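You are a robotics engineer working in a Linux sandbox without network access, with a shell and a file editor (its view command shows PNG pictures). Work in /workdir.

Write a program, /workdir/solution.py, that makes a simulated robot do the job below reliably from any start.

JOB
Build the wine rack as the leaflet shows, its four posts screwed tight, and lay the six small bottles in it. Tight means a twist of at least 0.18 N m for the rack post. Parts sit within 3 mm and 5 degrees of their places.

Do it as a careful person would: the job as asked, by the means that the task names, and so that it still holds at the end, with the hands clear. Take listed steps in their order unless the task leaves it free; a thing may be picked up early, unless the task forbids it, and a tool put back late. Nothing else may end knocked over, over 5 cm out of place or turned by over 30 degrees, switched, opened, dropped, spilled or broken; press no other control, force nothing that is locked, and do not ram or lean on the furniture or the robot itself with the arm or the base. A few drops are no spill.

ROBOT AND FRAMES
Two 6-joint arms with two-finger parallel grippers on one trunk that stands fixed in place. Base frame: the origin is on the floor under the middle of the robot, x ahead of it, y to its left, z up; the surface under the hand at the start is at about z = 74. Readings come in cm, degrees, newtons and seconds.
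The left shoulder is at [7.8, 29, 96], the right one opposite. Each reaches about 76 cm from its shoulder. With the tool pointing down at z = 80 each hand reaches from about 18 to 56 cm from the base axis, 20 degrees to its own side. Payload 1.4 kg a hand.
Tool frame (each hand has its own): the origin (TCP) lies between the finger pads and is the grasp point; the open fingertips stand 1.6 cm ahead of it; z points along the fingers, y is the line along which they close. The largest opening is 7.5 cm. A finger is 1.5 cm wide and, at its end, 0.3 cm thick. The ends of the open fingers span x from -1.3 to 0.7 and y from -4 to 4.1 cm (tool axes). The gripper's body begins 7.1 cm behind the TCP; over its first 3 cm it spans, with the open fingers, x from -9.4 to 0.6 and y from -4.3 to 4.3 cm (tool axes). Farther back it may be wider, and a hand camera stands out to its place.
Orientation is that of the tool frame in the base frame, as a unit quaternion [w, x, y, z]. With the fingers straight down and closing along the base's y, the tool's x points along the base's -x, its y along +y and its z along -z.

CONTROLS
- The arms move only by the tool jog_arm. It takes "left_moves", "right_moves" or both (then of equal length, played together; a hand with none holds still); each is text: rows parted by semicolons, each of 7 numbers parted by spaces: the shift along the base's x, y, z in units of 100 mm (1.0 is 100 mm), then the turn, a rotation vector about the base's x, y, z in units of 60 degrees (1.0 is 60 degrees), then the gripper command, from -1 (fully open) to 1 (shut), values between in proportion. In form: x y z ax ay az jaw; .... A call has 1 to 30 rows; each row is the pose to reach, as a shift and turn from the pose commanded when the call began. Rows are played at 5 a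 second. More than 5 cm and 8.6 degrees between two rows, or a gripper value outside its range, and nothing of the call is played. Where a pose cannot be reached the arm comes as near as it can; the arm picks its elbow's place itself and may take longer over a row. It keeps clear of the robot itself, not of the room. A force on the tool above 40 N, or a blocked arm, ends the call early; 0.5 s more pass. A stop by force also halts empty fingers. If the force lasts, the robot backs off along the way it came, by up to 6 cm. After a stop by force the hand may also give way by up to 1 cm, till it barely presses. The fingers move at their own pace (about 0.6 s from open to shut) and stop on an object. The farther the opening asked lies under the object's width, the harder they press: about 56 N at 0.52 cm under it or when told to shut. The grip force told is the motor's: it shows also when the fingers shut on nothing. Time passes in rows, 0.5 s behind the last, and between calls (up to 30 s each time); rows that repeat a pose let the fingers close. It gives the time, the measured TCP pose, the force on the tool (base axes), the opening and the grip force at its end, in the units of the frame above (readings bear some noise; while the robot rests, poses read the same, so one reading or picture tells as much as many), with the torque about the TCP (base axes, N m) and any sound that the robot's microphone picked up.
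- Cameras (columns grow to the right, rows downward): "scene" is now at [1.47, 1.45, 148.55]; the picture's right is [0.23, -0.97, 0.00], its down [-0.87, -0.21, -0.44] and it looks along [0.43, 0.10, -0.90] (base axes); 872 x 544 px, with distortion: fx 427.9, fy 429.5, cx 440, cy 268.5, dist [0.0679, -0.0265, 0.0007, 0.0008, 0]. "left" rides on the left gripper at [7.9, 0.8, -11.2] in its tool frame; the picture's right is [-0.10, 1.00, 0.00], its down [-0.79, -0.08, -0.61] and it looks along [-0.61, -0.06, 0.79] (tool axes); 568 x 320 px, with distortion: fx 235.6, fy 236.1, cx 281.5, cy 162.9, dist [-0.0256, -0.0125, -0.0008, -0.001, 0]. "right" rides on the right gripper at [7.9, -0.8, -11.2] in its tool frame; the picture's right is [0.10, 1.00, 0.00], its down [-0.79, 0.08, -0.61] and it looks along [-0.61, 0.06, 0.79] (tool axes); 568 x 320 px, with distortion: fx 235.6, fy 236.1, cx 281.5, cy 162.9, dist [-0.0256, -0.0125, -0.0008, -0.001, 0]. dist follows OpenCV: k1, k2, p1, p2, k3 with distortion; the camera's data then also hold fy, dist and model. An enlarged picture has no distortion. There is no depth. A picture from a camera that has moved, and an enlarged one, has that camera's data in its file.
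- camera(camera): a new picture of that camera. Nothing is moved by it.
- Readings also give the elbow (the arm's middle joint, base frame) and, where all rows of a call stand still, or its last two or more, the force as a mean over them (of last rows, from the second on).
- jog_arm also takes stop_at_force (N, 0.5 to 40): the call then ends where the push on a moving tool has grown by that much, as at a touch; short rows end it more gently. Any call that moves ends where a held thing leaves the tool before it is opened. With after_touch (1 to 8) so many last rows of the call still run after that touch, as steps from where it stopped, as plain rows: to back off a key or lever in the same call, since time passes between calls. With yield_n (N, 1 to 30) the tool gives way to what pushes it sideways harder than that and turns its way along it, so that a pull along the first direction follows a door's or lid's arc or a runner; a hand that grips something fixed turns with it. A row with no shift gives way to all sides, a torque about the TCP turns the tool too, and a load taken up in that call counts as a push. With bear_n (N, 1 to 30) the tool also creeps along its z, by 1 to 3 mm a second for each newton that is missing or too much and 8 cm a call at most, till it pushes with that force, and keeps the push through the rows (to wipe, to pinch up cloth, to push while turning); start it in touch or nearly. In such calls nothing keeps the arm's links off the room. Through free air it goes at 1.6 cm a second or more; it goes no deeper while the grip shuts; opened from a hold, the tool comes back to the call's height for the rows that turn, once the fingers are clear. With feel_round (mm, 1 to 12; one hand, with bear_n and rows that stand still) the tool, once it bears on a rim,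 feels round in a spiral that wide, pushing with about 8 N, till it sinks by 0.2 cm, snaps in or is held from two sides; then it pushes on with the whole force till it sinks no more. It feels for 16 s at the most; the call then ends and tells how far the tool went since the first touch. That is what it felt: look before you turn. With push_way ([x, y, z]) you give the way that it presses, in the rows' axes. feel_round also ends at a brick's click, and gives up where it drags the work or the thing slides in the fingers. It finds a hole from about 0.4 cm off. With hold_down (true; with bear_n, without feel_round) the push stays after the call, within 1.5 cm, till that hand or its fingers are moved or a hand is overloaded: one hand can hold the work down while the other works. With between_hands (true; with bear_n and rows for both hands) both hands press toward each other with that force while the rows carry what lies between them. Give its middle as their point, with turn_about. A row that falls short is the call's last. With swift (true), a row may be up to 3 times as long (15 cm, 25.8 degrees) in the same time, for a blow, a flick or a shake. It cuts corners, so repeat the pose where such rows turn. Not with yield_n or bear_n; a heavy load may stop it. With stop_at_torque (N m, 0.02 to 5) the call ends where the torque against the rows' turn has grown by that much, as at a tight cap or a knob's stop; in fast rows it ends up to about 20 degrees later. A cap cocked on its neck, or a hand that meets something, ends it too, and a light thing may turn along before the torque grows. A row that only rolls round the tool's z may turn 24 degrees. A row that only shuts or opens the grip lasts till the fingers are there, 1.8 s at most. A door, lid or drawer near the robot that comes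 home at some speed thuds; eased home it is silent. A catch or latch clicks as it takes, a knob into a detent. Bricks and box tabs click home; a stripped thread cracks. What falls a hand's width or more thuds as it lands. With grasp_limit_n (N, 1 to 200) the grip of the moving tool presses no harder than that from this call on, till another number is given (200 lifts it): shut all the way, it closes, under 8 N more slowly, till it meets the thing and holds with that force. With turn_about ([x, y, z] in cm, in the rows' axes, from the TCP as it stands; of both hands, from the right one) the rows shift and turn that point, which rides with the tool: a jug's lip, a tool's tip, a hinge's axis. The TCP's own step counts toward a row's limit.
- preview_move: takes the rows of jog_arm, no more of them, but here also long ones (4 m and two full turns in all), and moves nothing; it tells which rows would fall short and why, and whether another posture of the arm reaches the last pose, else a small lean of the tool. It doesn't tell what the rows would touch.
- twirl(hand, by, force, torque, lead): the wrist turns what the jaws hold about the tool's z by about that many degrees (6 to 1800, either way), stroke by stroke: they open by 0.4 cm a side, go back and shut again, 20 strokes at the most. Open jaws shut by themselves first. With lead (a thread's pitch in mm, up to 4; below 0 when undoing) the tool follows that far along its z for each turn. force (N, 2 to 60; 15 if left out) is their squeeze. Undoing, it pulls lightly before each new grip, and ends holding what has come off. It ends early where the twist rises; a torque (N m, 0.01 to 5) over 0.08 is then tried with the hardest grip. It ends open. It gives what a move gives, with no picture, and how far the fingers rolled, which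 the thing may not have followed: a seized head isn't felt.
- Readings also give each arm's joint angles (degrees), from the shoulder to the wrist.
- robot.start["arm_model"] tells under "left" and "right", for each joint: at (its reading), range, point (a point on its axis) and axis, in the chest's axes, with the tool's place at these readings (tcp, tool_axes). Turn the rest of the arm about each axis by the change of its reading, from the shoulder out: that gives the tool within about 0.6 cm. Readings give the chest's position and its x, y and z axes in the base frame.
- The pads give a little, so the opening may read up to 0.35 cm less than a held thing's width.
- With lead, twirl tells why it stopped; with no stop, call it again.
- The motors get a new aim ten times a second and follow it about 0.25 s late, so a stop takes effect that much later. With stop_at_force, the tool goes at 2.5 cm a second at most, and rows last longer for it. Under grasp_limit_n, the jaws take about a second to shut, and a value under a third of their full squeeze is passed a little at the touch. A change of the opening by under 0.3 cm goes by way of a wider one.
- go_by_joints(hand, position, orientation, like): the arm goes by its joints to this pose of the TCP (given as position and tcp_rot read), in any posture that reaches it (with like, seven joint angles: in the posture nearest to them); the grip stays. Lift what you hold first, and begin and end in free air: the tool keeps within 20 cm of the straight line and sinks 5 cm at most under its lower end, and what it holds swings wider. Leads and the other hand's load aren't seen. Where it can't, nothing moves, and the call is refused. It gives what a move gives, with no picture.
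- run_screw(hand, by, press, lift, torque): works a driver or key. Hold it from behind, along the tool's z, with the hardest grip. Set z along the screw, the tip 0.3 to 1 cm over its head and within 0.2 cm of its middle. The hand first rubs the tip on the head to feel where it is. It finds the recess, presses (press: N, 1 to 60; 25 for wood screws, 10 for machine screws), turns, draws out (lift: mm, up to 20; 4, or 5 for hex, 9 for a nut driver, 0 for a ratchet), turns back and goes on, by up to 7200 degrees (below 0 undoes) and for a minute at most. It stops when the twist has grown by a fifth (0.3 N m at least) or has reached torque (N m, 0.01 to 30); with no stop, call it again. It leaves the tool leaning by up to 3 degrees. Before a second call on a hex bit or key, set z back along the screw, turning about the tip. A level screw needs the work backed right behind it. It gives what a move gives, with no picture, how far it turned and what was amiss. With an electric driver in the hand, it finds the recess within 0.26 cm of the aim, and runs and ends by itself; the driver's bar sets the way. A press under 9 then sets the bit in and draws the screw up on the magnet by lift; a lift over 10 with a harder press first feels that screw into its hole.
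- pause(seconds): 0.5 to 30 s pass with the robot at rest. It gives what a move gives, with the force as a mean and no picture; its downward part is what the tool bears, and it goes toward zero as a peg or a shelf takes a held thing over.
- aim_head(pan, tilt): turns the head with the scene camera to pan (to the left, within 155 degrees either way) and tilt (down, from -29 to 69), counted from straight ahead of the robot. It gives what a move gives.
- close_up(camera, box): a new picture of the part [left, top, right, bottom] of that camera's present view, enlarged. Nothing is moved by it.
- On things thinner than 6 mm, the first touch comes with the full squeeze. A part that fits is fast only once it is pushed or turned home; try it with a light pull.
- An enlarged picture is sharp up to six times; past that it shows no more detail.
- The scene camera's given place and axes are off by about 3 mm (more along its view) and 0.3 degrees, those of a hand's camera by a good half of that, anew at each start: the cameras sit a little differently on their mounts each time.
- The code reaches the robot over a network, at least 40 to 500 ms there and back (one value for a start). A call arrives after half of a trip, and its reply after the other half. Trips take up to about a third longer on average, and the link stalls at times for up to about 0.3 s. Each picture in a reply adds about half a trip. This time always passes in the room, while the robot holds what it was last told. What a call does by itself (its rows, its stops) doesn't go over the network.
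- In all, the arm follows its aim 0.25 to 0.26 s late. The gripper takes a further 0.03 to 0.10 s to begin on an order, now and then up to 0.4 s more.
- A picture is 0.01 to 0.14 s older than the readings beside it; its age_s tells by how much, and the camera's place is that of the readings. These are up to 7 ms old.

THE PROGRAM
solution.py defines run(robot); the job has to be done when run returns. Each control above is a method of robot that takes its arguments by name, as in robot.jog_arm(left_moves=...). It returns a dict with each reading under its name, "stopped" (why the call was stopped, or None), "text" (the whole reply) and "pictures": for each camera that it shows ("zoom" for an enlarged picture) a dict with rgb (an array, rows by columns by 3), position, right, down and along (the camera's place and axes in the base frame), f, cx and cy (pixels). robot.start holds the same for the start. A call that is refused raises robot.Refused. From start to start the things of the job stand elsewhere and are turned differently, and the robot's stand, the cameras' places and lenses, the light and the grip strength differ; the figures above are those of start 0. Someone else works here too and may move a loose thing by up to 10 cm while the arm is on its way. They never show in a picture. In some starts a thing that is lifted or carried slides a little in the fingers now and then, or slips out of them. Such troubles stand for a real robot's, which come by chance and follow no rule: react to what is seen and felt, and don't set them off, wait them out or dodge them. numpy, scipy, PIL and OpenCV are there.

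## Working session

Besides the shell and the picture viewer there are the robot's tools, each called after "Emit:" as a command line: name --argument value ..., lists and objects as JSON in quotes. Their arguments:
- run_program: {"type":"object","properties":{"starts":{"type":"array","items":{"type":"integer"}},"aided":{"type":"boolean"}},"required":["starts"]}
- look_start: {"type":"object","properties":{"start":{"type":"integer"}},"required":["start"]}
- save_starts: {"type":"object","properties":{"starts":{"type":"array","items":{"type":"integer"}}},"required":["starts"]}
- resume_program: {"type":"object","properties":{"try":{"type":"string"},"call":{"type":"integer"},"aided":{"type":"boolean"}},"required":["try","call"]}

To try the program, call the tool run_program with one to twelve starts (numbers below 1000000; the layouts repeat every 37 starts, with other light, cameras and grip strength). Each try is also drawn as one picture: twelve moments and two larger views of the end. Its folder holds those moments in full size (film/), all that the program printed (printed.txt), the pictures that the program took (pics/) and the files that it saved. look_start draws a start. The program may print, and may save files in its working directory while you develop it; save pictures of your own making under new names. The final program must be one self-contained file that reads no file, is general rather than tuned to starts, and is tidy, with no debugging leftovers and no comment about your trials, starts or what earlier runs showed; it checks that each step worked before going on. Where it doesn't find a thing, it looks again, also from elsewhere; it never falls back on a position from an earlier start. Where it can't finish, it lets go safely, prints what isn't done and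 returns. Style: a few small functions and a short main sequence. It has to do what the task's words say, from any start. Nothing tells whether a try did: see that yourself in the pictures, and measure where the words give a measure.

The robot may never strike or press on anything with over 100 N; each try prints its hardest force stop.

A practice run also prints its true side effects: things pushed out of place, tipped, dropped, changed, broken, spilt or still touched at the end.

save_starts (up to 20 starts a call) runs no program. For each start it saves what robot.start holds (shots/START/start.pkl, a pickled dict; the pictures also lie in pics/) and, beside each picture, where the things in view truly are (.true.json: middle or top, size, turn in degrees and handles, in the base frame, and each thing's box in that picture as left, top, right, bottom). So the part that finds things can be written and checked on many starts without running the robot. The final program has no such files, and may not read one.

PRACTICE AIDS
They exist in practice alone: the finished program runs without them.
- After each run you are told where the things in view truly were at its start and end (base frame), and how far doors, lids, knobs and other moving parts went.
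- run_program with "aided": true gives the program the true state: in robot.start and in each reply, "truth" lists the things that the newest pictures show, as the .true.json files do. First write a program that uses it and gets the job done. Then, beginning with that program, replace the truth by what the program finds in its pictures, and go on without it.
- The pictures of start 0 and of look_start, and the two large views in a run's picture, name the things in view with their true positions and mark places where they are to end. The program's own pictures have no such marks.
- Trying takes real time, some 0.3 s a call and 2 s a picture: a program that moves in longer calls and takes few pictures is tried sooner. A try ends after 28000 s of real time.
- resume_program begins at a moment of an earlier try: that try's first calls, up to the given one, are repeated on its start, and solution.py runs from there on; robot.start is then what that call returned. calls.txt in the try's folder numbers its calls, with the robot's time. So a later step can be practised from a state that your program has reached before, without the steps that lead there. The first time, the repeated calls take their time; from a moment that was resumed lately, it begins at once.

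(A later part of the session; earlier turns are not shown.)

View /workdir/dev/t.png

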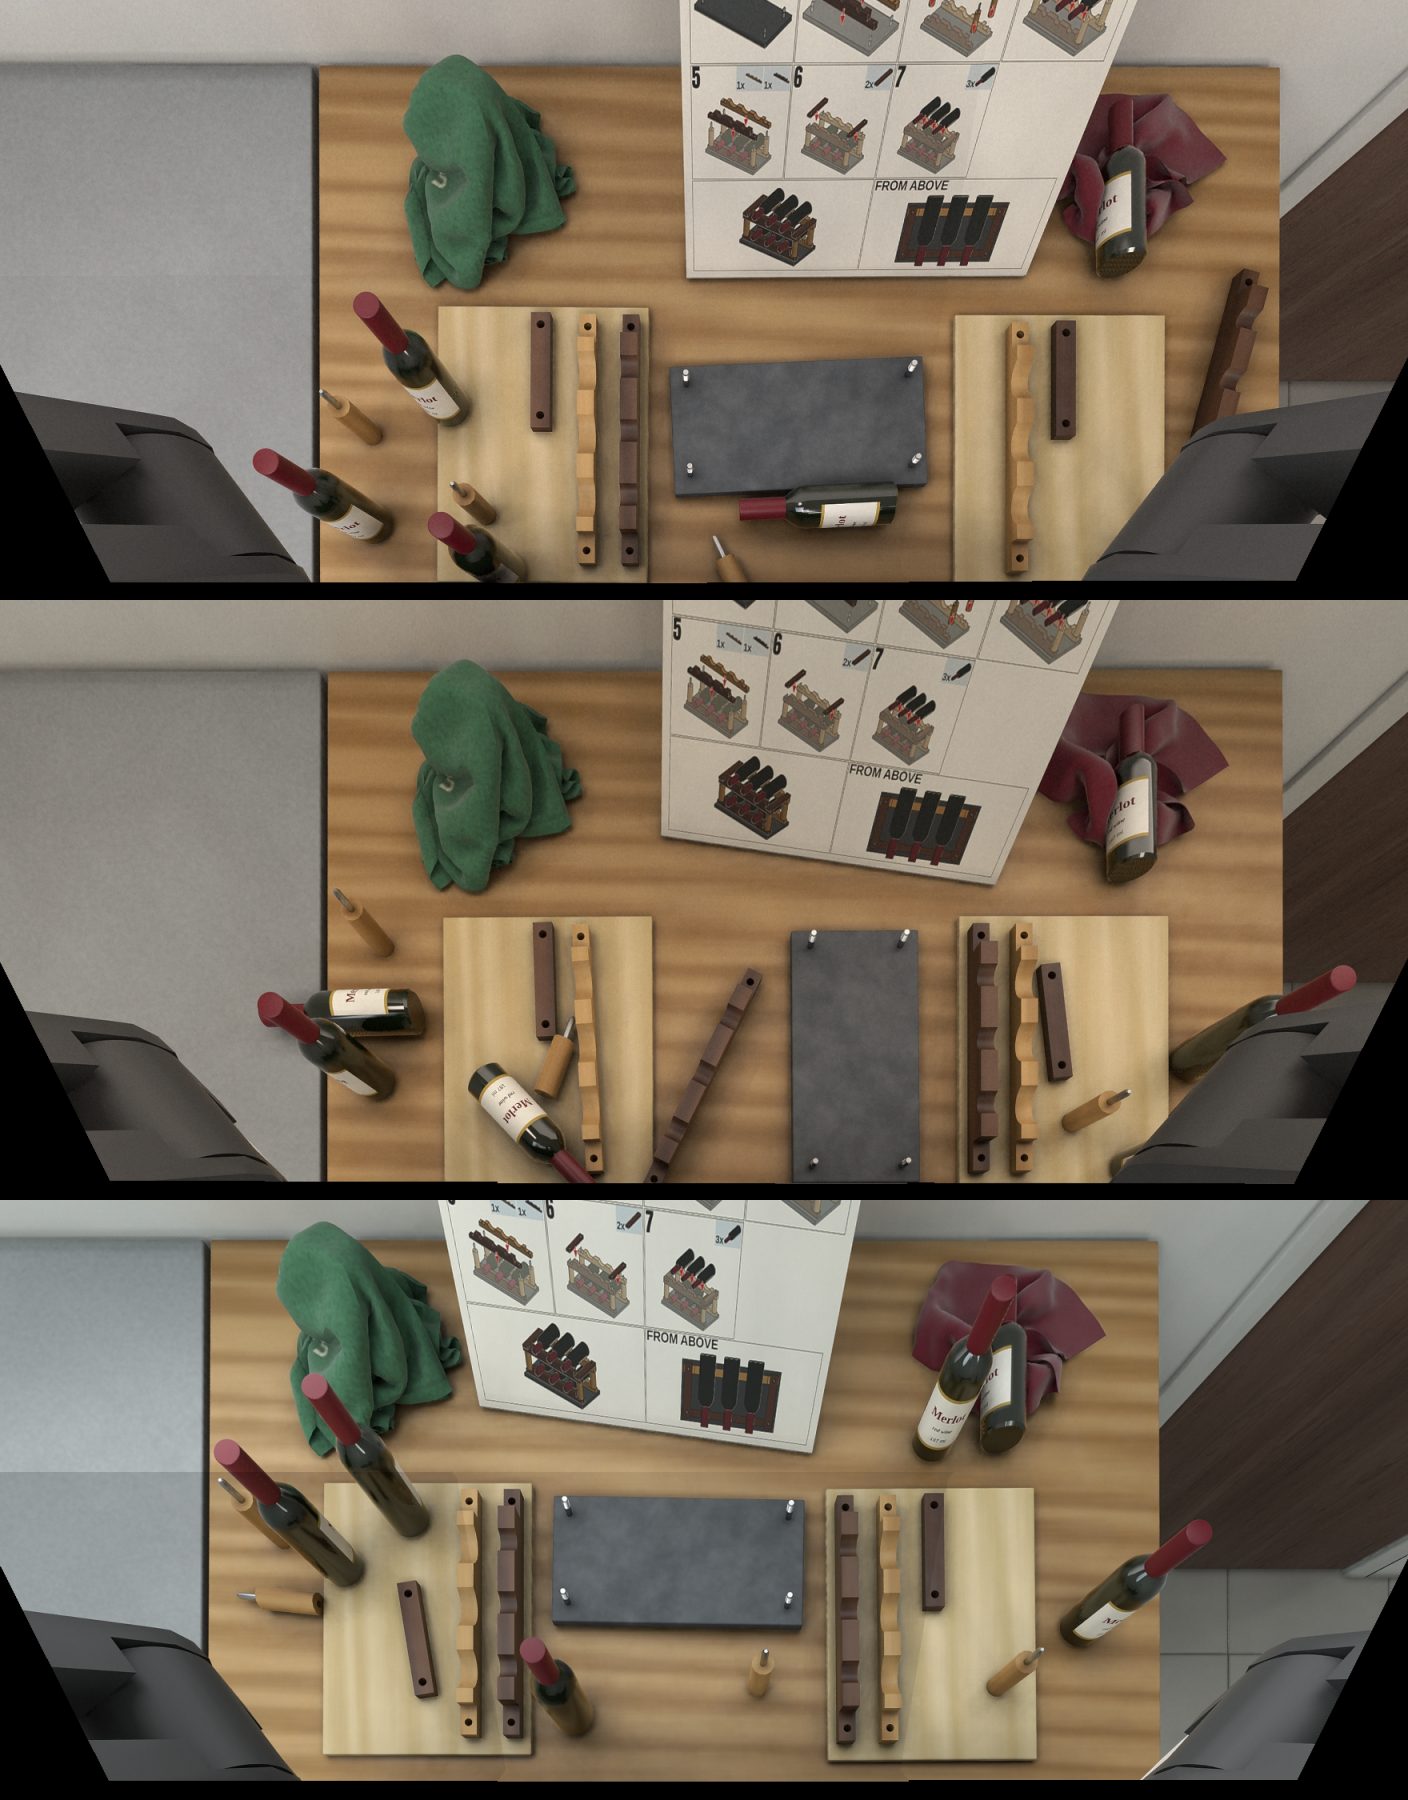

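```bash
cd /workdir; ls -la . src dev; wc -l src/*.py dev/*.py
```

```text
.:
total 36
drwxr-xr-x  8 agent agent 4096 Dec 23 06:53 .
drwxr-xr-x 22 root  root  4096 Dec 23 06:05 ..
drwxr-xr-x  3 agent agent 4096 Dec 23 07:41 dev
drwxr-xr-x  2 agent agent 4096 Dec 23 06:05 pics
drwxr-xr-x 29 agent agent 4096 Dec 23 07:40 runs
drwxr-xr-x 38 agent agent 4096 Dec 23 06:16 shots
-rw-r--r--  1 agent agent 1461 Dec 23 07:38 solution.py
drwxr-xr-x  2 agent agent 4096 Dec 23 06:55 src
drwxr-xr-x  3 agent agent 4096 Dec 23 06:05 start0

dev:
total 14084
drwxr-xr-x 3 agent agent    4096 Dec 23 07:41 .
drwxr-xr-x 8 agent agent    4096 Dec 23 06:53 ..
drwxr-xr-x 2 agent agent    4096 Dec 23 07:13 __pycache__
-rw-r--r-- 1 agent agent    2791 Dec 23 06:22 kin.py
-rw-r--r-- 1 agent agent    1105 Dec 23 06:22 kin0.py
-rw-r--r-- 1 agent agent    5686 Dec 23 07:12 lab.py
-rw-r--r-- 1 agent agent  228961 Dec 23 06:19 lay0.png
-rw-r--r-- 1 agent agent  229151 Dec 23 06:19 lay1.png
-rw-r--r-- 1 agent agent  227131 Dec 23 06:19 lay2.png
-rw-r--r-- 1 agent agent    2088 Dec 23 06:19 layouts.py
-rw-r--r-- 1 agent agent 2948406 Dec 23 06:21 m0.png
-rw-r--r-- 1 agent agent 3671674 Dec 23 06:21 m1.png
-rw-r--r-- 1 agent agent    1820 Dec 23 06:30 meas.py
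-rw-r--r-- 1 agent agent    1470 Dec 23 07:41 sv.py
-rw-r--r-- 1 agent agent 3261626 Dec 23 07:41 t.png
-rw-r--r-- 1 agent agent  450093 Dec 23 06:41 t1.png
-rw-r--r-- 1 agent agent     636 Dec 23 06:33 t1.py
-rw-r--r-- 1 agent agent 2677430 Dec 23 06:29 t2.png
-rw-r--r-- 1 agent agent     729 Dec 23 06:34 t2.py
-rw-r--r-- 1 agent agent  628290 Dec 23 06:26 t3.png
-rw-r--r-- 1 agent agent    2041 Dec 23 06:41 t3.py
-rw-r--r-- 1 agent agent    1195 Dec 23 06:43 t4.py
-rw-r--r-- 1 agent agent    1416 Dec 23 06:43 t5.py
-rw-r--r-- 1 agent agent    1809 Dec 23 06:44 t6.py
-rw-r--r-- 1 agent agent   10832 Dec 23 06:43 vis.py
-rw-r--r-- 1 agent agent    2733 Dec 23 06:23 xl.py

src:
total 48
drwxr-xr-x 2 agent agent 4096 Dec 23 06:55 .
drwxr-xr-x 8 agent agent 4096 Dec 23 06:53 ..
-rw-r--r-- 1 agent agent 4458 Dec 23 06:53 a_geometry.py
-rw-r--r-- 1 agent agent 8105 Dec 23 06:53 b_shapes.py
-rw-r--r-- 1 agent agent 7051 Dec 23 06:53 c_vision.py
-rw-r--r-- 1 agent agent 7627 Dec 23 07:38 d_arm.py
-rw-r--r-- 1 agent agent 4225 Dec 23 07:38 e_cell.py
  122 src/a_geometry.py
  171 src/b_shapes.py
  140 src/c_vision.py
  179 src/d_arm.py
   90 src/e_cell.py
   59 dev/kin.py
   24 dev/kin0.py
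   85 dev/lab.py
   39 dev/layouts.py
   24 dev/meas.py
   23 dev/sv.py
   11 dev/t1.py
   14 dev/t2.py
   30 dev/t3.py
   18 dev/t4.py
   23 dev/t5.py
   30 dev/t6.py
  184 dev/vis.py
   55 dev/xl.py
 1321 total
```

```bash
cd /workdir; cat src/a_geometry.py src/b_shapes.py
```

```text
"""Builds the wine rack and lays the six bottles in it. Lengths are in cm, angles in degrees."""
import itertools

import cv2
import numpy as np
from scipy import ndimage
from scipy.spatial.transform import Rotation

inv, norm = np.linalg.inv, np.linalg.norm
RNG = np.random.default_rng(0)
TABLE = 74.0
UP = np.array([0.0, 0.0, 1.0])
TWIST_UNITS = np.array([1, 1, 1, *np.radians([1, 1, 1])])


class Trouble(Exception):
    """A step did not work as planned."""


# ---------------------------------------------------------------- poses (4 x 4, or stacks of them)

def unit(v):
    return v / np.maximum(norm(v, axis=-1, keepdims=True), 1e-12)


def shift(x=0.0, y=0.0, z=0.0):
    p = np.stack(np.broadcast_arrays(x, y, z), -1)
    T = np.tile(np.eye(4), p.shape[:-1] + (1, 1))
    T[..., :3, 3] = p
    return T


def turn(axis, degrees):
    a = np.radians(degrees)
    i, j = {'x': (1, 2), 'y': (2, 0), 'z': (0, 1)}[axis]
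    T = np.tile(np.eye(4), np.shape(a) + (1, 1))
    T[..., i, i] = T[..., j, j] = np.cos(a)
    T[..., j, i], T[..., i, j] = np.sin(a), -np.sin(a)
    return T


def apply(T, P):
    return P @ np.swapaxes(T[..., :3, :3], -1, -2) + (T[:3, 3] if T.ndim == 2 else T[..., None, :3, 3])


def twist(x, centre):
    """The motion that shifts centre by x[:3] and turns about it by the rotation vector x[3:] (radians)."""
    T = shift(*(centre + x[..., :3]).T)
    T[..., :3, :3] = Rotation.from_rotvec(x[..., 3:]).as_matrix()
    return T @ shift(*-centre)


def between(A, B):
    """The twist about A's origin that takes pose A to pose B."""
    R = B[..., :3, :3] @ np.swapaxes(A[..., :3, :3], -1, -2)
    return np.concatenate([B[..., :3, 3] - A[..., :3, 3], Rotation.from_matrix(R).as_rotvec()], -1)


def apart(A, B):
    d = between(A, B)
    return norm(d[..., :3], axis=-1), np.degrees(norm(d[..., 3:], axis=-1))


def straight(A, B, step=1.0, angle=3.0):
    """Poses from A (left out) to B."""
    cm, deg = apart(A, B)
    n = int(max(cm / step, deg / angle)) + 1
    return twist(np.outer(np.arange(1, n + 1) / n, between(A, B)), A[:3, 3]) @ A


def heading(v):
    return np.degrees(np.arctan2(v[..., 1], v[..., 0]))


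def spread(cm, deg):
    """Covariance of a twist from its standard deviations."""
    return np.diag((np.r_[np.broadcast_to(cm, 3), np.broadcast_to(deg, 3)] * TWIST_UNITS) ** 2)


# ---------------------------------------------------------------- the arms' kinematics

SIDE = {'left': 1, 'right': -1}
LOWEST = np.array([-148, -88, 2, -88, 2, -118.0])
HIGHEST = np.array([173, 118, 175, 88, 178, 118.0])
UPPER_ARM, FOREARM, WRIST, TOOL = 26.4, (24.5, 0, 6), 7.4, np.array([4.4, 0, 16.63])


def links(side, q):
    """Frames of shoulder, elbow, forearm's end, wrist and tool."""
    q = np.moveaxis(q, -1, 0)
    shoulder = shift(6, 30 * side, 96) @ turn('z', -side * q[0]) @ shift(2) @ turn('y', q[1])
    elbow = shoulder @ shift(z=UPPER_ARM) @ turn('y', q[2] - 90)
    knuckle = elbow @ shift(*FOREARM) @ turn('y', q[3])
    wrist = knuckle @ shift(WRIST)
    tool = wrist @ turn('z', side * (q[4] - 90)) @ turn('x', -side * q[5]) @ turn('y', 90) @ shift(*TOOL)
    return shoulder, elbow, knuckle, wrist, tool


def forward(side, q):
    return links(side, q)[-1]


def inverse(side, T):
    """Joint angles for tool poses, and how many degrees they keep from the limits (below 0: out of reach)."""
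    w = T[..., :3, 3] - T[..., :3, :3] @ TOOL - [6, 30 * side, 96]
    M = turn('z', -heading(w)) @ T @ turn('y', -90)
    pitch = np.arctan2(-M[..., 2, 0], M[..., 0, 0])
    r = np.hypot(w[..., 0], w[..., 1]) - WRIST * np.cos(pitch) - 2
    z = w[..., 2] + WRIST * np.sin(pitch)
    d, fore = np.hypot(r, z), norm(FOREARM)
    bend = np.arccos(np.clip((d * d - UPPER_ARM ** 2 - fore ** 2) / (2 * UPPER_ARM * fore), -1, 1))
    q2 = np.arctan2(r, z) - np.arctan2(fore * np.sin(bend), UPPER_ARM + fore * np.cos(bend))
    q3 = bend + np.arctan2(FOREARM[2], FOREARM[0])
    q = np.degrees(np.stack([-side * np.radians(heading(w)), q2, q3, pitch - q2 - q3 + np.pi / 2,
                             side * np.arcsin(np.clip(M[..., 1, 0], -1, 1)) + np.pi / 2,
                             side * np.arctan2(M[..., 1, 2], M[..., 1, 1])], -1))
    return q, np.minimum(np.minimum(q - LOWEST, HIGHEST - q).min(-1), 8 * (UPPER_ARM + fore - d))


def jacobian(side, q):
    """Twist of the tool for one degree of each joint."""
    return between(forward(side, q), forward(side, q + 0.01 * np.eye(6))).T * 100


# ---------------------------------------------------------------- shapes: distance, edges and balls that fill them

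def along(corners, step):
    """Points and their directions along a polyline."""
    points, ways = [], []
    corners = np.array(corners, float)
    for a, b in zip(corners[:-1], corners[1:]):
        n = max(1, round(norm(b - a) / step))
        points += [a + (b - a) * (k + 0.5) / n for k in range(n)]
        ways += [unit(b - a)] * n
    return np.array(points), np.array(ways)


def ring(centre, radius, n):
    a = (np.arange(n) + 0.5) * 2 * np.pi / n
    return np.c_[np.cos(a), np.sin(a), 0 * a] * radius + centre, np.c_[-np.sin(a), np.cos(a), 0 * a]


def joined(lines):
    return tuple(map(np.vstack, zip(*lines)))


class Section:
    """Signed distance from a plane outline."""
    CELL, PAD = 0.04, 9

    def __init__(self, outline):
        outline = np.array(outline, float)
        self.low = outline.min(0) - self.PAD
        inside = np.zeros(((outline.max(0) + self.PAD - self.low) / self.CELL).astype(int)[::-1], np.uint8)
        cv2.fillPoly(inside, [np.round((outline - self.low) / self.CELL).astype(np.int32)], 1)
        self.table = (ndimage.distance_transform_edt(1 - inside) - ndimage.distance_transform_edt(inside) + 0.5) * self.CELL

    def __call__(self, a, b):
        i = np.clip(((b - self.low[1]) / self.CELL + 0.5).astype(int), 0, self.table.shape[0] - 1)
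        j = np.clip(((a - self.low[0]) / self.CELL + 0.5).astype(int), 0, self.table.shape[1] - 1)
        return self.table[i, j]


class Bar:
    """A bar along x with a hole at each end; top is the outline of its upper side for x >= 0."""

    def __init__(self, top, width, hole):
        top = [(-x, z) for x, z in top[::-1] if x > 0] + list(top)
        outline = np.array([(top[0][0], 0)] + top + [(top[-1][0], 0)], float)
        self.half, self.section = width / 2, Section(outline)
        lines = [along([(x, y, z) for x, z in [*outline, outline[0]]], 0.5) for y in (-self.half, self.half)]
        for a, b, c in zip(np.roll(outline, 1, 0), outline, np.roll(outline, -1, 0)):
            if unit(b - a) @ unit(c - b) < 0.8:
                lines.append(along([(b[0], -self.half, b[1]), (b[0], self.half, b[1])], 0.35))
        self.lines = joined(lines + [ring((x, 0, z), 0.465, 16) for x in (-hole, hole) for z in (top[0][1], 0)])

    def dist(self, P):
        a, b = self.section(P[..., 0], P[..., 2]), np.abs(P[..., 1]) - self.half
        return np.where((a > 0) & (b > 0), np.hypot(a, b), np.maximum(a, b))

    def edges(self, eye):
        return self.lines


class Lathe:
    """A turned shape about z; side and rims are (radius, height)."""

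    def __init__(self, side, rims, step, at=(0, 0, 0)):
        self.at, self.section = np.array(at, float), Section([(-r, z) for r, z in side[::-1]] + side)
        points, ways = along(side, step)
        self.side = np.c_[points, ways][ways[:, 1] > 0.3]
        self.rims = joined([ring((0, 0, z), r, max(10, int(6.3 * r / step))) for r, z in rims])

    def dist(self, P):
        P = P - self.at
        return self.section(np.hypot(P[..., 0], P[..., 1]), P[..., 2])

    def edges(self, eye):
        eye = eye - self.at
        r, z, dr, dz = self.side.T
        c = (r + dr / dz * (eye[2] - z)) / (np.hypot(*eye[:2]) + 1e-9)
        seen = np.abs(c) < 0.97
        r, z, dr, dz = np.tile(self.side[seen].T, 2)
        a = np.arctan2(eye[1], eye[0]) + np.r_[np.arccos(c[seen]), -np.arccos(c[seen])]
        outline = np.c_[r * np.cos(a), r * np.sin(a), z], np.c_[dr * np.cos(a), dr * np.sin(a), dz]
        P, D = joined([outline, self.rims])
        return P + self.at, D


class Slab:
    """A box with rounded edges that stands on z = 0."""

    def __init__(self, size, radius):
        self.half, self.radius, self.mid = np.array(size) / 2 - radius, radius, UP * size[2] / 2
        x, y, z = self.half
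        self.lines = joined([along([(x, y, h), (-x, y, h), (-x, -y, h), (x, -y, h), (x, y, h)], 0.7) for h in (-z, z)])
        self.out = np.sign(self.lines[0]) * np.isclose(np.abs(self.lines[0]), self.half)

    def dist(self, P):
        d = np.abs(P - self.mid) - self.half
        return norm(np.maximum(d, 0), axis=-1) + np.minimum(d.max(-1), 0) - self.radius

    def edges(self, eye):
        P, D = self.lines[0] + self.mid, self.lines[1]
        n = unit(np.cross(D, eye - P))
        n *= np.sign((n * self.out).sum(1))[:, None]
        seen = (n * self.out >= 0).all(1)
        return (P + self.radius * n)[seen], D[seen]


class Kind:
    """What all things of one sort share. balls are rows of x, y, z and radius."""

    def __init__(self, name, size, shapes, balls=()):
        self.name, self.size, self.shapes, self.balls = name, np.array(size, float), shapes, np.array(balls, float)
        self.round = isinstance(shapes[0], Lathe)
        self.middle = UP * size[2] / 2


def rail_kind(name, height, notch):
    radius = np.hypot(notch, 4 - height)
    a = np.linspace(-1, 1, 9) * np.arcsin(notch / radius)
    arc = np.c_[radius * np.sin(a), 4 - radius * np.cos(a)]
    top = [*arc[4:], *(arc + [7.5, 0]), (11.5, height), (11.5, TAB), (15, TAB)]
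    balls = [(x, 0, 0.9, 1.1) for x in np.linspace(-14.2, 14.2, 21)] + [(x, 0, height - 1, 1.2) for x in np.linspace(-10.6, 10.6, 15)]
    return Kind(name, (30, 2, height), [Bar(top, 2, 13.5)], balls)


SLAB, TAB, POST_BODY, STUD_TOP, BOTTLE_AXIS = 1.5, 1.6, 7.0, 4.2, 3.9
STUDS = [(x, y) for x in (-13.5, 13.5) for y in (-5.5, 5.5)]
BASE = Kind('base', (31, 15.6, STUD_TOP), [Slab((31, 15.6, SLAB), 0.2)] + [
    Lathe([(0.38, SLAB), (0.38, 2.7), (0.4, 2.7), (0.4, 3.9), (0.28, STUD_TOP)], [(0.28, STUD_TOP)], 0.3, (x, y, 0)) for x, y in STUDS],
    [(x, y, 1, 1.2) for x in np.linspace(-14.5, 14.5, 13) for y in np.linspace(-6.8, 6.8, 7)])
BOTTLE_RAIL, NECK_RAIL = rail_kind('bottle rail', 2.8, 2.31), rail_kind('neck rail', 3.7, 1.32)
TIE = Kind('cross tie', (14, 2.4, 1.2), [Bar([(7, 1.2)], 2.4, 5.5)],
           [(x, y, 0.6, 0.7) for x in np.linspace(-6.4, 6.4, 11) for y in (-0.6, 0.6)])
POST = Kind('post', (2.6, 2.6, 10.1), [Lathe([(1.285, 0), (1.285, POST_BODY), (0.39, POST_BODY), (0.39, 9.6), (0.2, 10.1)],
                                             [(1.285, 0), (1.285, POST_BODY), (0.2, 10.1)], 0.4)],
            [(0, 0, z, 1.35) for z in np.linspace(1.1, 6, 5)] + [(0, 0, z, 0.5) for z in (7.8, 8.7, 9.6)])
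BOTTLE = Kind('bottle', (5, 5, 18.5), [Lathe([(2.5, 0), (2.5, 10.6), (2.3, 11.5), (1.7, 12.3), (1.22, 13), (1.22, 18.5)],
                                             [(2.5, 0.15), (1.22, 13), (1.22, 18.5)], 0.6)],
              [(0, 0, z, 2.55) for z in np.linspace(2.4, 10, 6)] + [(0, 0, z, 1.3) for z in np.linspace(13, 17.5, 4)]
              + [(*p[:2], 0.9, 0.9) for p in ring((0, 0, 0), 1.6, 8)[0]])


class Thing:
    def __init__(self, kind, T):
        self.kind, self.T = kind, T

    @property
    def middle(self):
        return apply(self.T, self.kind.middle)

    def dist(self, P, horizon=8.0):
        """Signed distance of points from the thing, at most horizon."""
        P = apply(inv(self.T), P)
        box = np.abs(P - self.kind.middle) - self.kind.size / 2
        near = np.maximum(np.maximum(box[..., 0], box[..., 1]), box[..., 2]) < horizon
        d = np.full(near.shape, horizon)
        if near.any():
            d[near] = np.minimum(np.min([shape.dist(P[near]) for shape in self.kind.shapes], 0), horizon)
        return d

    def edges(self, eye, others=()):
        """Points and directions of the edges that show from eye, in the thing's own frame."""
        P, D = joined([shape.edges(apply(inv(self.T), eye)) for shape in self.kind.shapes])
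        W = apply(self.T, P)
        rays = W[:, None] + unit(eye - W)[:, None] * np.geomspace(0.25, 22, 26)[:, None]
        seen = self.dist(rays, 0.1).min(1) > -0.045
        for other in others:
            if other is not self and norm(other.middle - self.middle) < 14 + (norm(other.kind.size) + norm(self.kind.size)) / 2:
                seen[seen] = other.dist(rays[seen], 0.1).min(1) > -0.02
        return P[seen], D[seen]
```

```bash
cd /workdir; cat src/c_vision.py src/d_arm.py
```

```text
# ---------------------------------------------------------------- pictures, and fitting the things' edges to them

DIRECTIONS = 12


class Picture:
    """An undistorted picture. T is its camera's pose; hidden marks the pixels that show the robot."""

    def __init__(self, rgb, T, f, centre):
        self.rgb, self.T, self.f, self.centre = rgb, T, f, np.array(centre, float)
        self.size = np.array(rgb.shape[1::-1])
        self.lab = cv2.GaussianBlur(cv2.cvtColor(rgb.astype(np.float32) / 255, cv2.COLOR_RGB2Lab), (0, 0), 0.8)
        self.hidden = np.zeros(rgb.shape[:2], np.uint8)
        self.distances = None

    @property
    def eye(self):
        return self.T[:3, 3]

    def pixels(self, P):
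        C = apply(inv(self.T), P)
        return C[..., :2] / np.maximum(C[..., 2:], 0.05) * self.f + self.centre

    def shows(self, u):
        k = np.clip(u + 0.5, 0, self.size - 1).astype(int)
        return ((u > 3) & (u < self.size - 4)).all(-1) & (self.hidden[k[..., 1], k[..., 0]] == 0)

    def hide(self, P):
        hull = cv2.convexHull(np.clip(self.pixels(P), -9999, 9999).astype(np.int32))
        cv2.fillConvexPoly(self.hidden, hull, 1)
        cv2.polylines(self.hidden, [hull], True, 1, 6)

    def project(self, T, P, D):
        """Those edge points of a thing at T that show: places, pixels and the edges' normals in the picture."""
        P, D = apply(T, P), D @ T[:3, :3].T
        u = self.pixels(P)
        ok = self.shows(u)
        way = unit(self.pixels(P[ok] + 0.01 * D[ok]) - u[ok])
        return P[ok], u[ok], way[:, ::-1] * [-1, 1]

    def pull(self, P, n):
        """How many pixels each point moves along its normal for a cm in x, y and z."""
        C = apply(inv(self.T), P)
        return np.c_[n, -(n * C[:, :2]).sum(1) / C[:, 2]] * self.f / C[:, 2:] @ self.T[:3, :3].T

    def sample(self, u):
        u = u.astype(np.float32)
        return cv2.remap(self.lab, u[..., 0], u[..., 1], cv2.INTER_LINEAR, borderMode=cv2.BORDER_REPLICATE)

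    def nearest_edge(self, u, n, reach):
        """Offset of the likeliest edge along each normal, and its weight (0: none)."""
        k = np.arange(-2 * int(2.5 * reach + 3), 2 * int(2.5 * reach + 3) + 1) / 2
        a, b, c = (self.sample(u[:, None] + n[:, None] * k[:, None] + aside * n[:, None, ::-1] * [1, -1]) for aside in (-1.2, 0, 1.2))
        mean = (a + b + c) / 3
        slope = norm(mean[:, 4:] - mean[:, :-4], axis=2) / 2 - 0.2 * norm(c - a, axis=2)[:, 2:-2]
        k, before, peak, after = k[3:-3], slope[:, :-2], slope[:, 1:-1], slope[:, 2:]
        merit = np.where((peak > before) & (peak >= after) & (peak > 0.8), np.minimum(peak, 5) * np.exp(-0.5 * (k / reach) ** 2), 0)
        best = np.arange(len(u)), merit.argmax(1)
        found = merit[best] > 0
        bend = np.minimum(before[best] - 2 * peak[best] + after[best], -1e-6)
        return (k[best[1]] + 0.25 * (before[best] - after[best]) / bend) * found, np.minimum(peak[best] / 3, 1) * found

    def edge_distances(self):
        """For each direction, every pixel's distance from the nearest edge whose normal points that way."""
        if self.distances is None:
            gx, gy = (cv2.Sobel(self.lab, cv2.CV_32F, *k) / 8 for k in ((1, 0), (0, 1)))
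            a, b = (gx * gx - gy * gy).sum(2), 2 * (gx * gy).sum(2)
            angle, strength = np.arctan2(b, a) / 2, 100 * np.hypot(a, b) ** 0.5
            edge = cv2.Canny((strength * np.cos(angle)).astype(np.int16), (strength * np.sin(angle)).astype(np.int16), 120, 220, L2gradient=True) > 0
            way = angle * DIRECTIONS / np.pi + DIRECTIONS / 2
            self.distances = np.stack([cv2.distanceTransform(
                np.uint8(~edge | (np.abs((way - k) % DIRECTIONS - DIRECTIONS / 2) > 1.1)), cv2.DIST_L2, 3) for k in range(DIRECTIONS)])
        return self.distances


def direction(n):
    return np.round(heading(n) * DIRECTIONS / 180).astype(int) % DIRECTIONS


def search(picture, things, others, centre, cov, tries=3000):
    """The motion of the things, within cov, that best lays their edges on the picture's."""
    P, _, n = joined([picture.project(t.T, *t.edges(picture.eye, others)) for t in things])
    if len(P) < 10:
        return np.eye(4)
    some = RNG.permutation(len(P))[:220]
    P, way, scale = P[some], direction(n[some]), np.linalg.cholesky(cov).T
    X = np.vstack([np.zeros(6), RNG.normal(size=(tries, 6))])
    for keep, width in ((40, 10), (40, 7), (20, 5), (20, 3.5), (10, 2.5), (10, 2)):
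        u = picture.pixels(apply(twist(X @ scale, centre), P))
        k = np.clip(u + 0.5, 0, picture.size - 1).astype(int)
        match = np.where(picture.shows(u), 1 / (1 + (picture.edge_distances()[way, k[..., 1], k[..., 0]] / width) ** 2), 0.3)
        best = X[np.argsort(0.002 * (X ** 2).sum(1) - match.mean(1))[:keep]]
        n = tries // 3
        X = np.vstack([best, best[RNG.integers(keep, size=n)] + RNG.normal(size=(n, 6)) * RNG.uniform(0.2, 1, (n, 1)) * width / 35])
    return twist(best[0] @ scale, centre)


def adjust(pictures, things, others, groups, reaches=(4, 3, 2, 1.5, 1.2, 1.2)):
    """Moves groups (members, centre, cov) of cameras or things so that the things' edges meet the pictures'.

    Gives the groups' twists and their covariance."""
    prior = np.zeros((6 * len(groups),) * 2)
    for k, (_, _, cov) in enumerate(groups):
        prior[6 * k:6 * k + 6, 6 * k:6 * k + 6] = inv(cov)
    total, firmness = np.zeros(len(prior)), prior
    for count, reach in enumerate(reaches):
        if count % 3 == 0:
            edges = [(p, t, t.edges(p.eye, others)) for p in pictures for t in things]
        rows = []
        for p, t, lines in edges:
            P, u, n = p.project(t.T, *lines)
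            if len(P):
                g = p.pull(P, n)
                rows.append(np.column_stack([*p.nearest_edge(u, n, reach)] + [
                    ((t in members) - (p in members)) * np.c_[g, np.cross(P - centre, g)] for members, centre, _ in groups]))
        if not rows:
            break
        rows = np.vstack(rows)
        offset, weight, J, x = rows[:, 0], rows[:, 1], rows[:, 2:], np.zeros(len(prior))
        for width in (0.8, 0.8, 0.4, 0.4, 0.4, 0.4):
            w = weight / (1 + ((offset - J @ x) / (reach * width)) ** 2) ** 2
            firmness = J.T @ (J * w[:, None]) + prior
            x = np.linalg.solve(firmness, J.T @ (w * offset) - prior @ total)
        total += x
        for k, (members, centre, _) in enumerate(groups):
            for member in members:
                member.T = twist(x[6 * k:6 * k + 6], centre) @ member.T
    return total, inv(firmness)


def support(picture, thing, others):
    """The share of a thing's edge points that lie on edges of the picture, and how many of them show."""
    P, u, n = picture.project(thing.T, *thing.edges(picture.eye, others))
    if not len(P):
        return 0.0, 0
    offset, weight = picture.nearest_edge(u, n, 1.5)
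    slack = np.maximum(1.2, 0.05 * norm(picture.pull(P, n), axis=1))
    return np.mean((weight > 0) & (np.abs(offset) < slack)), len(P)


# ---------------------------------------------------------------- the robot

PARK = np.array([-130, -20, 110, 65, 90, 0.0])
WIDE = 7.5


class Link:
    """Calls the robot's controls and keeps the newest readings."""

    def __init__(self, robot):
        self.robot, self.now = robot, robot.start

    def __call__(self, control, **arguments):
        try:
            reply = getattr(self.robot, control)(**arguments)
        except self.robot.Refused as why:
            raise Trouble(f'{control} was refused: {why}') from None
        self.now = {**self.now, **reply}
        return reply

    def picture(self, camera, box):
        shot = next(iter(self('close_up', camera=camera, box=[int(v) for v in box])['pictures'].values()))
        T = shift(*shot['position'])
        T[:3, :3] = Rotation.from_matrix(np.c_[shot['right'], shot['down'], shot['along']]).as_matrix()
        return Picture(shot['rgb'], T, shot['f'], (shot['cx'], shot['cy']))


def finger_section(z):
    """A finger's least x and its thickness at z (tool axes)."""
    return np.interp(z, [-6.5, -2.5, 1.6], [-9.4, -3.6, -0.8]), np.interp(z, [-6.5, -2.5, 1.6], [2.4, 1.1, 0.3])


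def hand_balls(side, width):
    """Balls that fill the hand (tool frame); those far from the pads include some slack."""
    balls = []
    for z in (1.45, 0.7, -0.2, -1.2, -2.4, -3.7, -5.0, -6.3):
        back, thick = finger_section(z)
        r = thick / 2
        for x in np.linspace(0.7 - r, back + r, int((0.7 - back) / max(0.8, 2 * r)) + 2):
            balls += [(x, way * (width / 2 + r), z, r) for way in (-1, 1)]
    balls += [(x, y, -8.5, 1.8) for x in (-0.7, -3.2, -5.6, -8.1) for y in (-3, -1, 1, 3)]
    balls += [(-4.4, 0, z, 3.8) for z in (-12, -15, -18)] + [(x, 0.5 * side, -13, 1.7) for x in (1, 3.5, 6)]
    return np.array(balls + [(8.8, 0.8 * side, -12.3, 2.4)])


LINK_BALLS = {0: np.array([(0, 0, z, 6) for z in (20, 26)], float),
              1: np.array([(x, 0, 1 + x / 5, 5.5) for x in (5, 10, 15, 20)]),
              2: np.array([(0, 0, 0, 5), (3.7, 0, 1, 4.5)]),
              3: np.array([(0, 0, 0, 4), (0, 0, 4, 4.5), (0, 0, 7, 3.5)])}


class Arm:
    """One arm. Its joints truly stand at reading + offset, and they lag behind their aim by their friction."""

    def __init__(self, link, name):
        self.link, self.name, self.side = link, name, SIDE[name]
        self.aim, self.jaw = self.reading, WIDE
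        self.lag, self.sag = np.array([0.5, 1.1, 1.1, 0.9, 0.9, 0.9]), np.zeros(6)
        self.errors, self.doubt = np.zeros(12), np.diag([2.5 ** 2] * 6 + [0.35 ** 2] * 6)
        self.held, self.grip = None, None

    @property
    def reading(self):
        return np.delete(self.link.now[f'{self.name}_joint angles'], 2)

    @property
    def offset(self):
        return self.errors[:6] + self.errors[6:]

    @property
    def q(self):
        return self.reading + self.offset

    @property
    def T(self):
        return forward(self.side, self.q)

    @property
    def width(self):
        return self.link.now[f'{self.name}_width']

    def joints(self, T):
        return inverse(self.side, T)[0]

    def balls(self, q, width=None, load=None):
        """Centres (one set for each row of q) and radii of the balls that fill arm, hand and load."""
        frames = links(self.side, q)
        hand = hand_balls(self.side, self.width if width is None else width)
        parts = [(frames[k], balls) for k, balls in LINK_BALLS.items()] + [(frames[-1], hand)]
        if load:
            parts.append((frames[-1] @ load[1], load[0].balls))
        return np.concatenate([apply(T, b[:, :3]) for T, b in parts], -2), np.concatenate([b[:, 3] for _, b in parts])

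    def rows(self, aims):
        moves = between(forward(self.side, self.aim), forward(self.side, np.array(aims))) / TWIST_UNITS / [10, 10, 10, 60, 60, 60]
        return ';'.join(' '.join(f'{v:.5f}' for v in (*row, 1 - 2 * self.jaw / WIDE)) for row in moves)

    def paced(self, aims, pace):
        """The aims with more between them, so that no row goes farther than pace cm."""
        out = [self.aim]
        for aim in aims:
            way = forward(self.side, np.linspace(out[-1], aim, 9))
            cm, deg = apart(way[:-1], way[1:])
            out += list(np.linspace(out[-1], aim, 2 + int(8 * max(cm.max() / pace, deg.max() / min(8, 3 * pace))))[1:])
        return out[1:]

    def play(self, aims, pace=3.0, **options):
        """Sends the motors through these aims. Gives why the arm stopped early, or None."""
        aims = self.paced(aims, pace)
        while aims:
            turns = apart(forward(self.side, self.aim), forward(self.side, np.array(aims[:30])))[1]
            count = int(np.cumprod(turns < 168).sum())
            stopped = self.link('jog_arm', **{f'{self.name}_moves': self.rows(aims[:count])}, **options)['stopped']
            self.aim, aims = self.reading if stopped else aims[count - 1], aims[count:]
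            self.carry()
            if stopped:
                return stopped

    def carry(self):
        if self.held:
            self.held.T = self.T @ self.grip

    def leads(self, path):
        """Aims that take the joints along the path in spite of their friction."""
        aims, last, lead = [], self.q, self.aim - self.reading
        for q in path:
            moving = np.abs(q - last) > 0.15
            lead = np.where(moving, self.sag + self.lag * np.sign(q - last), lead)
            last = np.where(moving, q, last)
            aims.append(q - self.offset + lead)
        return aims

    def follow(self, path, pace=3.0, **options):
        aims = self.leads(path)
        stopped = self.play(aims + aims[-1:], pace, **options)
        if stopped:
            raise Trouble(f'the {self.name} arm was stopped: {stopped}')

    def glide(self, T, pace=1.2):
        """Takes the tool along a straight line."""
        self.follow(self.joints(straight(self.T, T, pace, 2 * pace)), 1.5 * pace + 1)

    def set_jaw(self, width, **options):
        self.jaw = float(np.clip(width, 0, WIDE))
        return self.play([self.aim] * 3, **options)

    # The joints' errors have a lasting part and one that changes with the posture; both are learnt from pictures.

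    def forget_posture(self, degrees):
        keep = np.r_[np.ones(6), np.full(6, np.exp(-degrees / 40))]
        self.errors *= keep
        self.doubt = self.doubt * np.outer(keep, keep) + np.diag(1 - keep ** 2) * 0.35 ** 2

    def pose_doubt(self):
        H = np.tile(jacobian(self.side, self.q), 2)
        return H, H @ self.doubt @ H.T + spread(0.05, 0.1)

    def learn(self, T, cov):
        """Takes in that the tool was seen at T."""
        for _ in range(2):
            H, before = self.pose_doubt()
            gain = self.doubt @ H.T @ inv(before)
            self.errors += gain @ between(self.T, T)
        after = inv(inv(before) + inv(cov + spread(0.1, 0.2)))
        self.doubt -= gain @ (before - after) @ gain.T
        self.carry()

    def picture(self):
        """What the hand's camera sees, with the fingers masked."""
        picture = self.link.picture(self.name, (0, 0, 568, 320))
        picture.T = self.T @ inv(forward(self.side, self.reading)) @ picture.T
        for way in (-1, 1):
            for ends in ((1.7, -2.5), (-2.5, -7.1)):
                picture.hide(apply(self.T, np.array([
                    (x, way * (self.width / 2 + y), z) for z in ends for back, thick in [finger_section(z)] for x in (0.7, back) for y in (0, thick)])))
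        picture.hide(apply(self.T, np.array(list(itertools.product((0.8, -9.4), (-4.4, 4.4), (-6.9, -10.1))))))
        return picture
```

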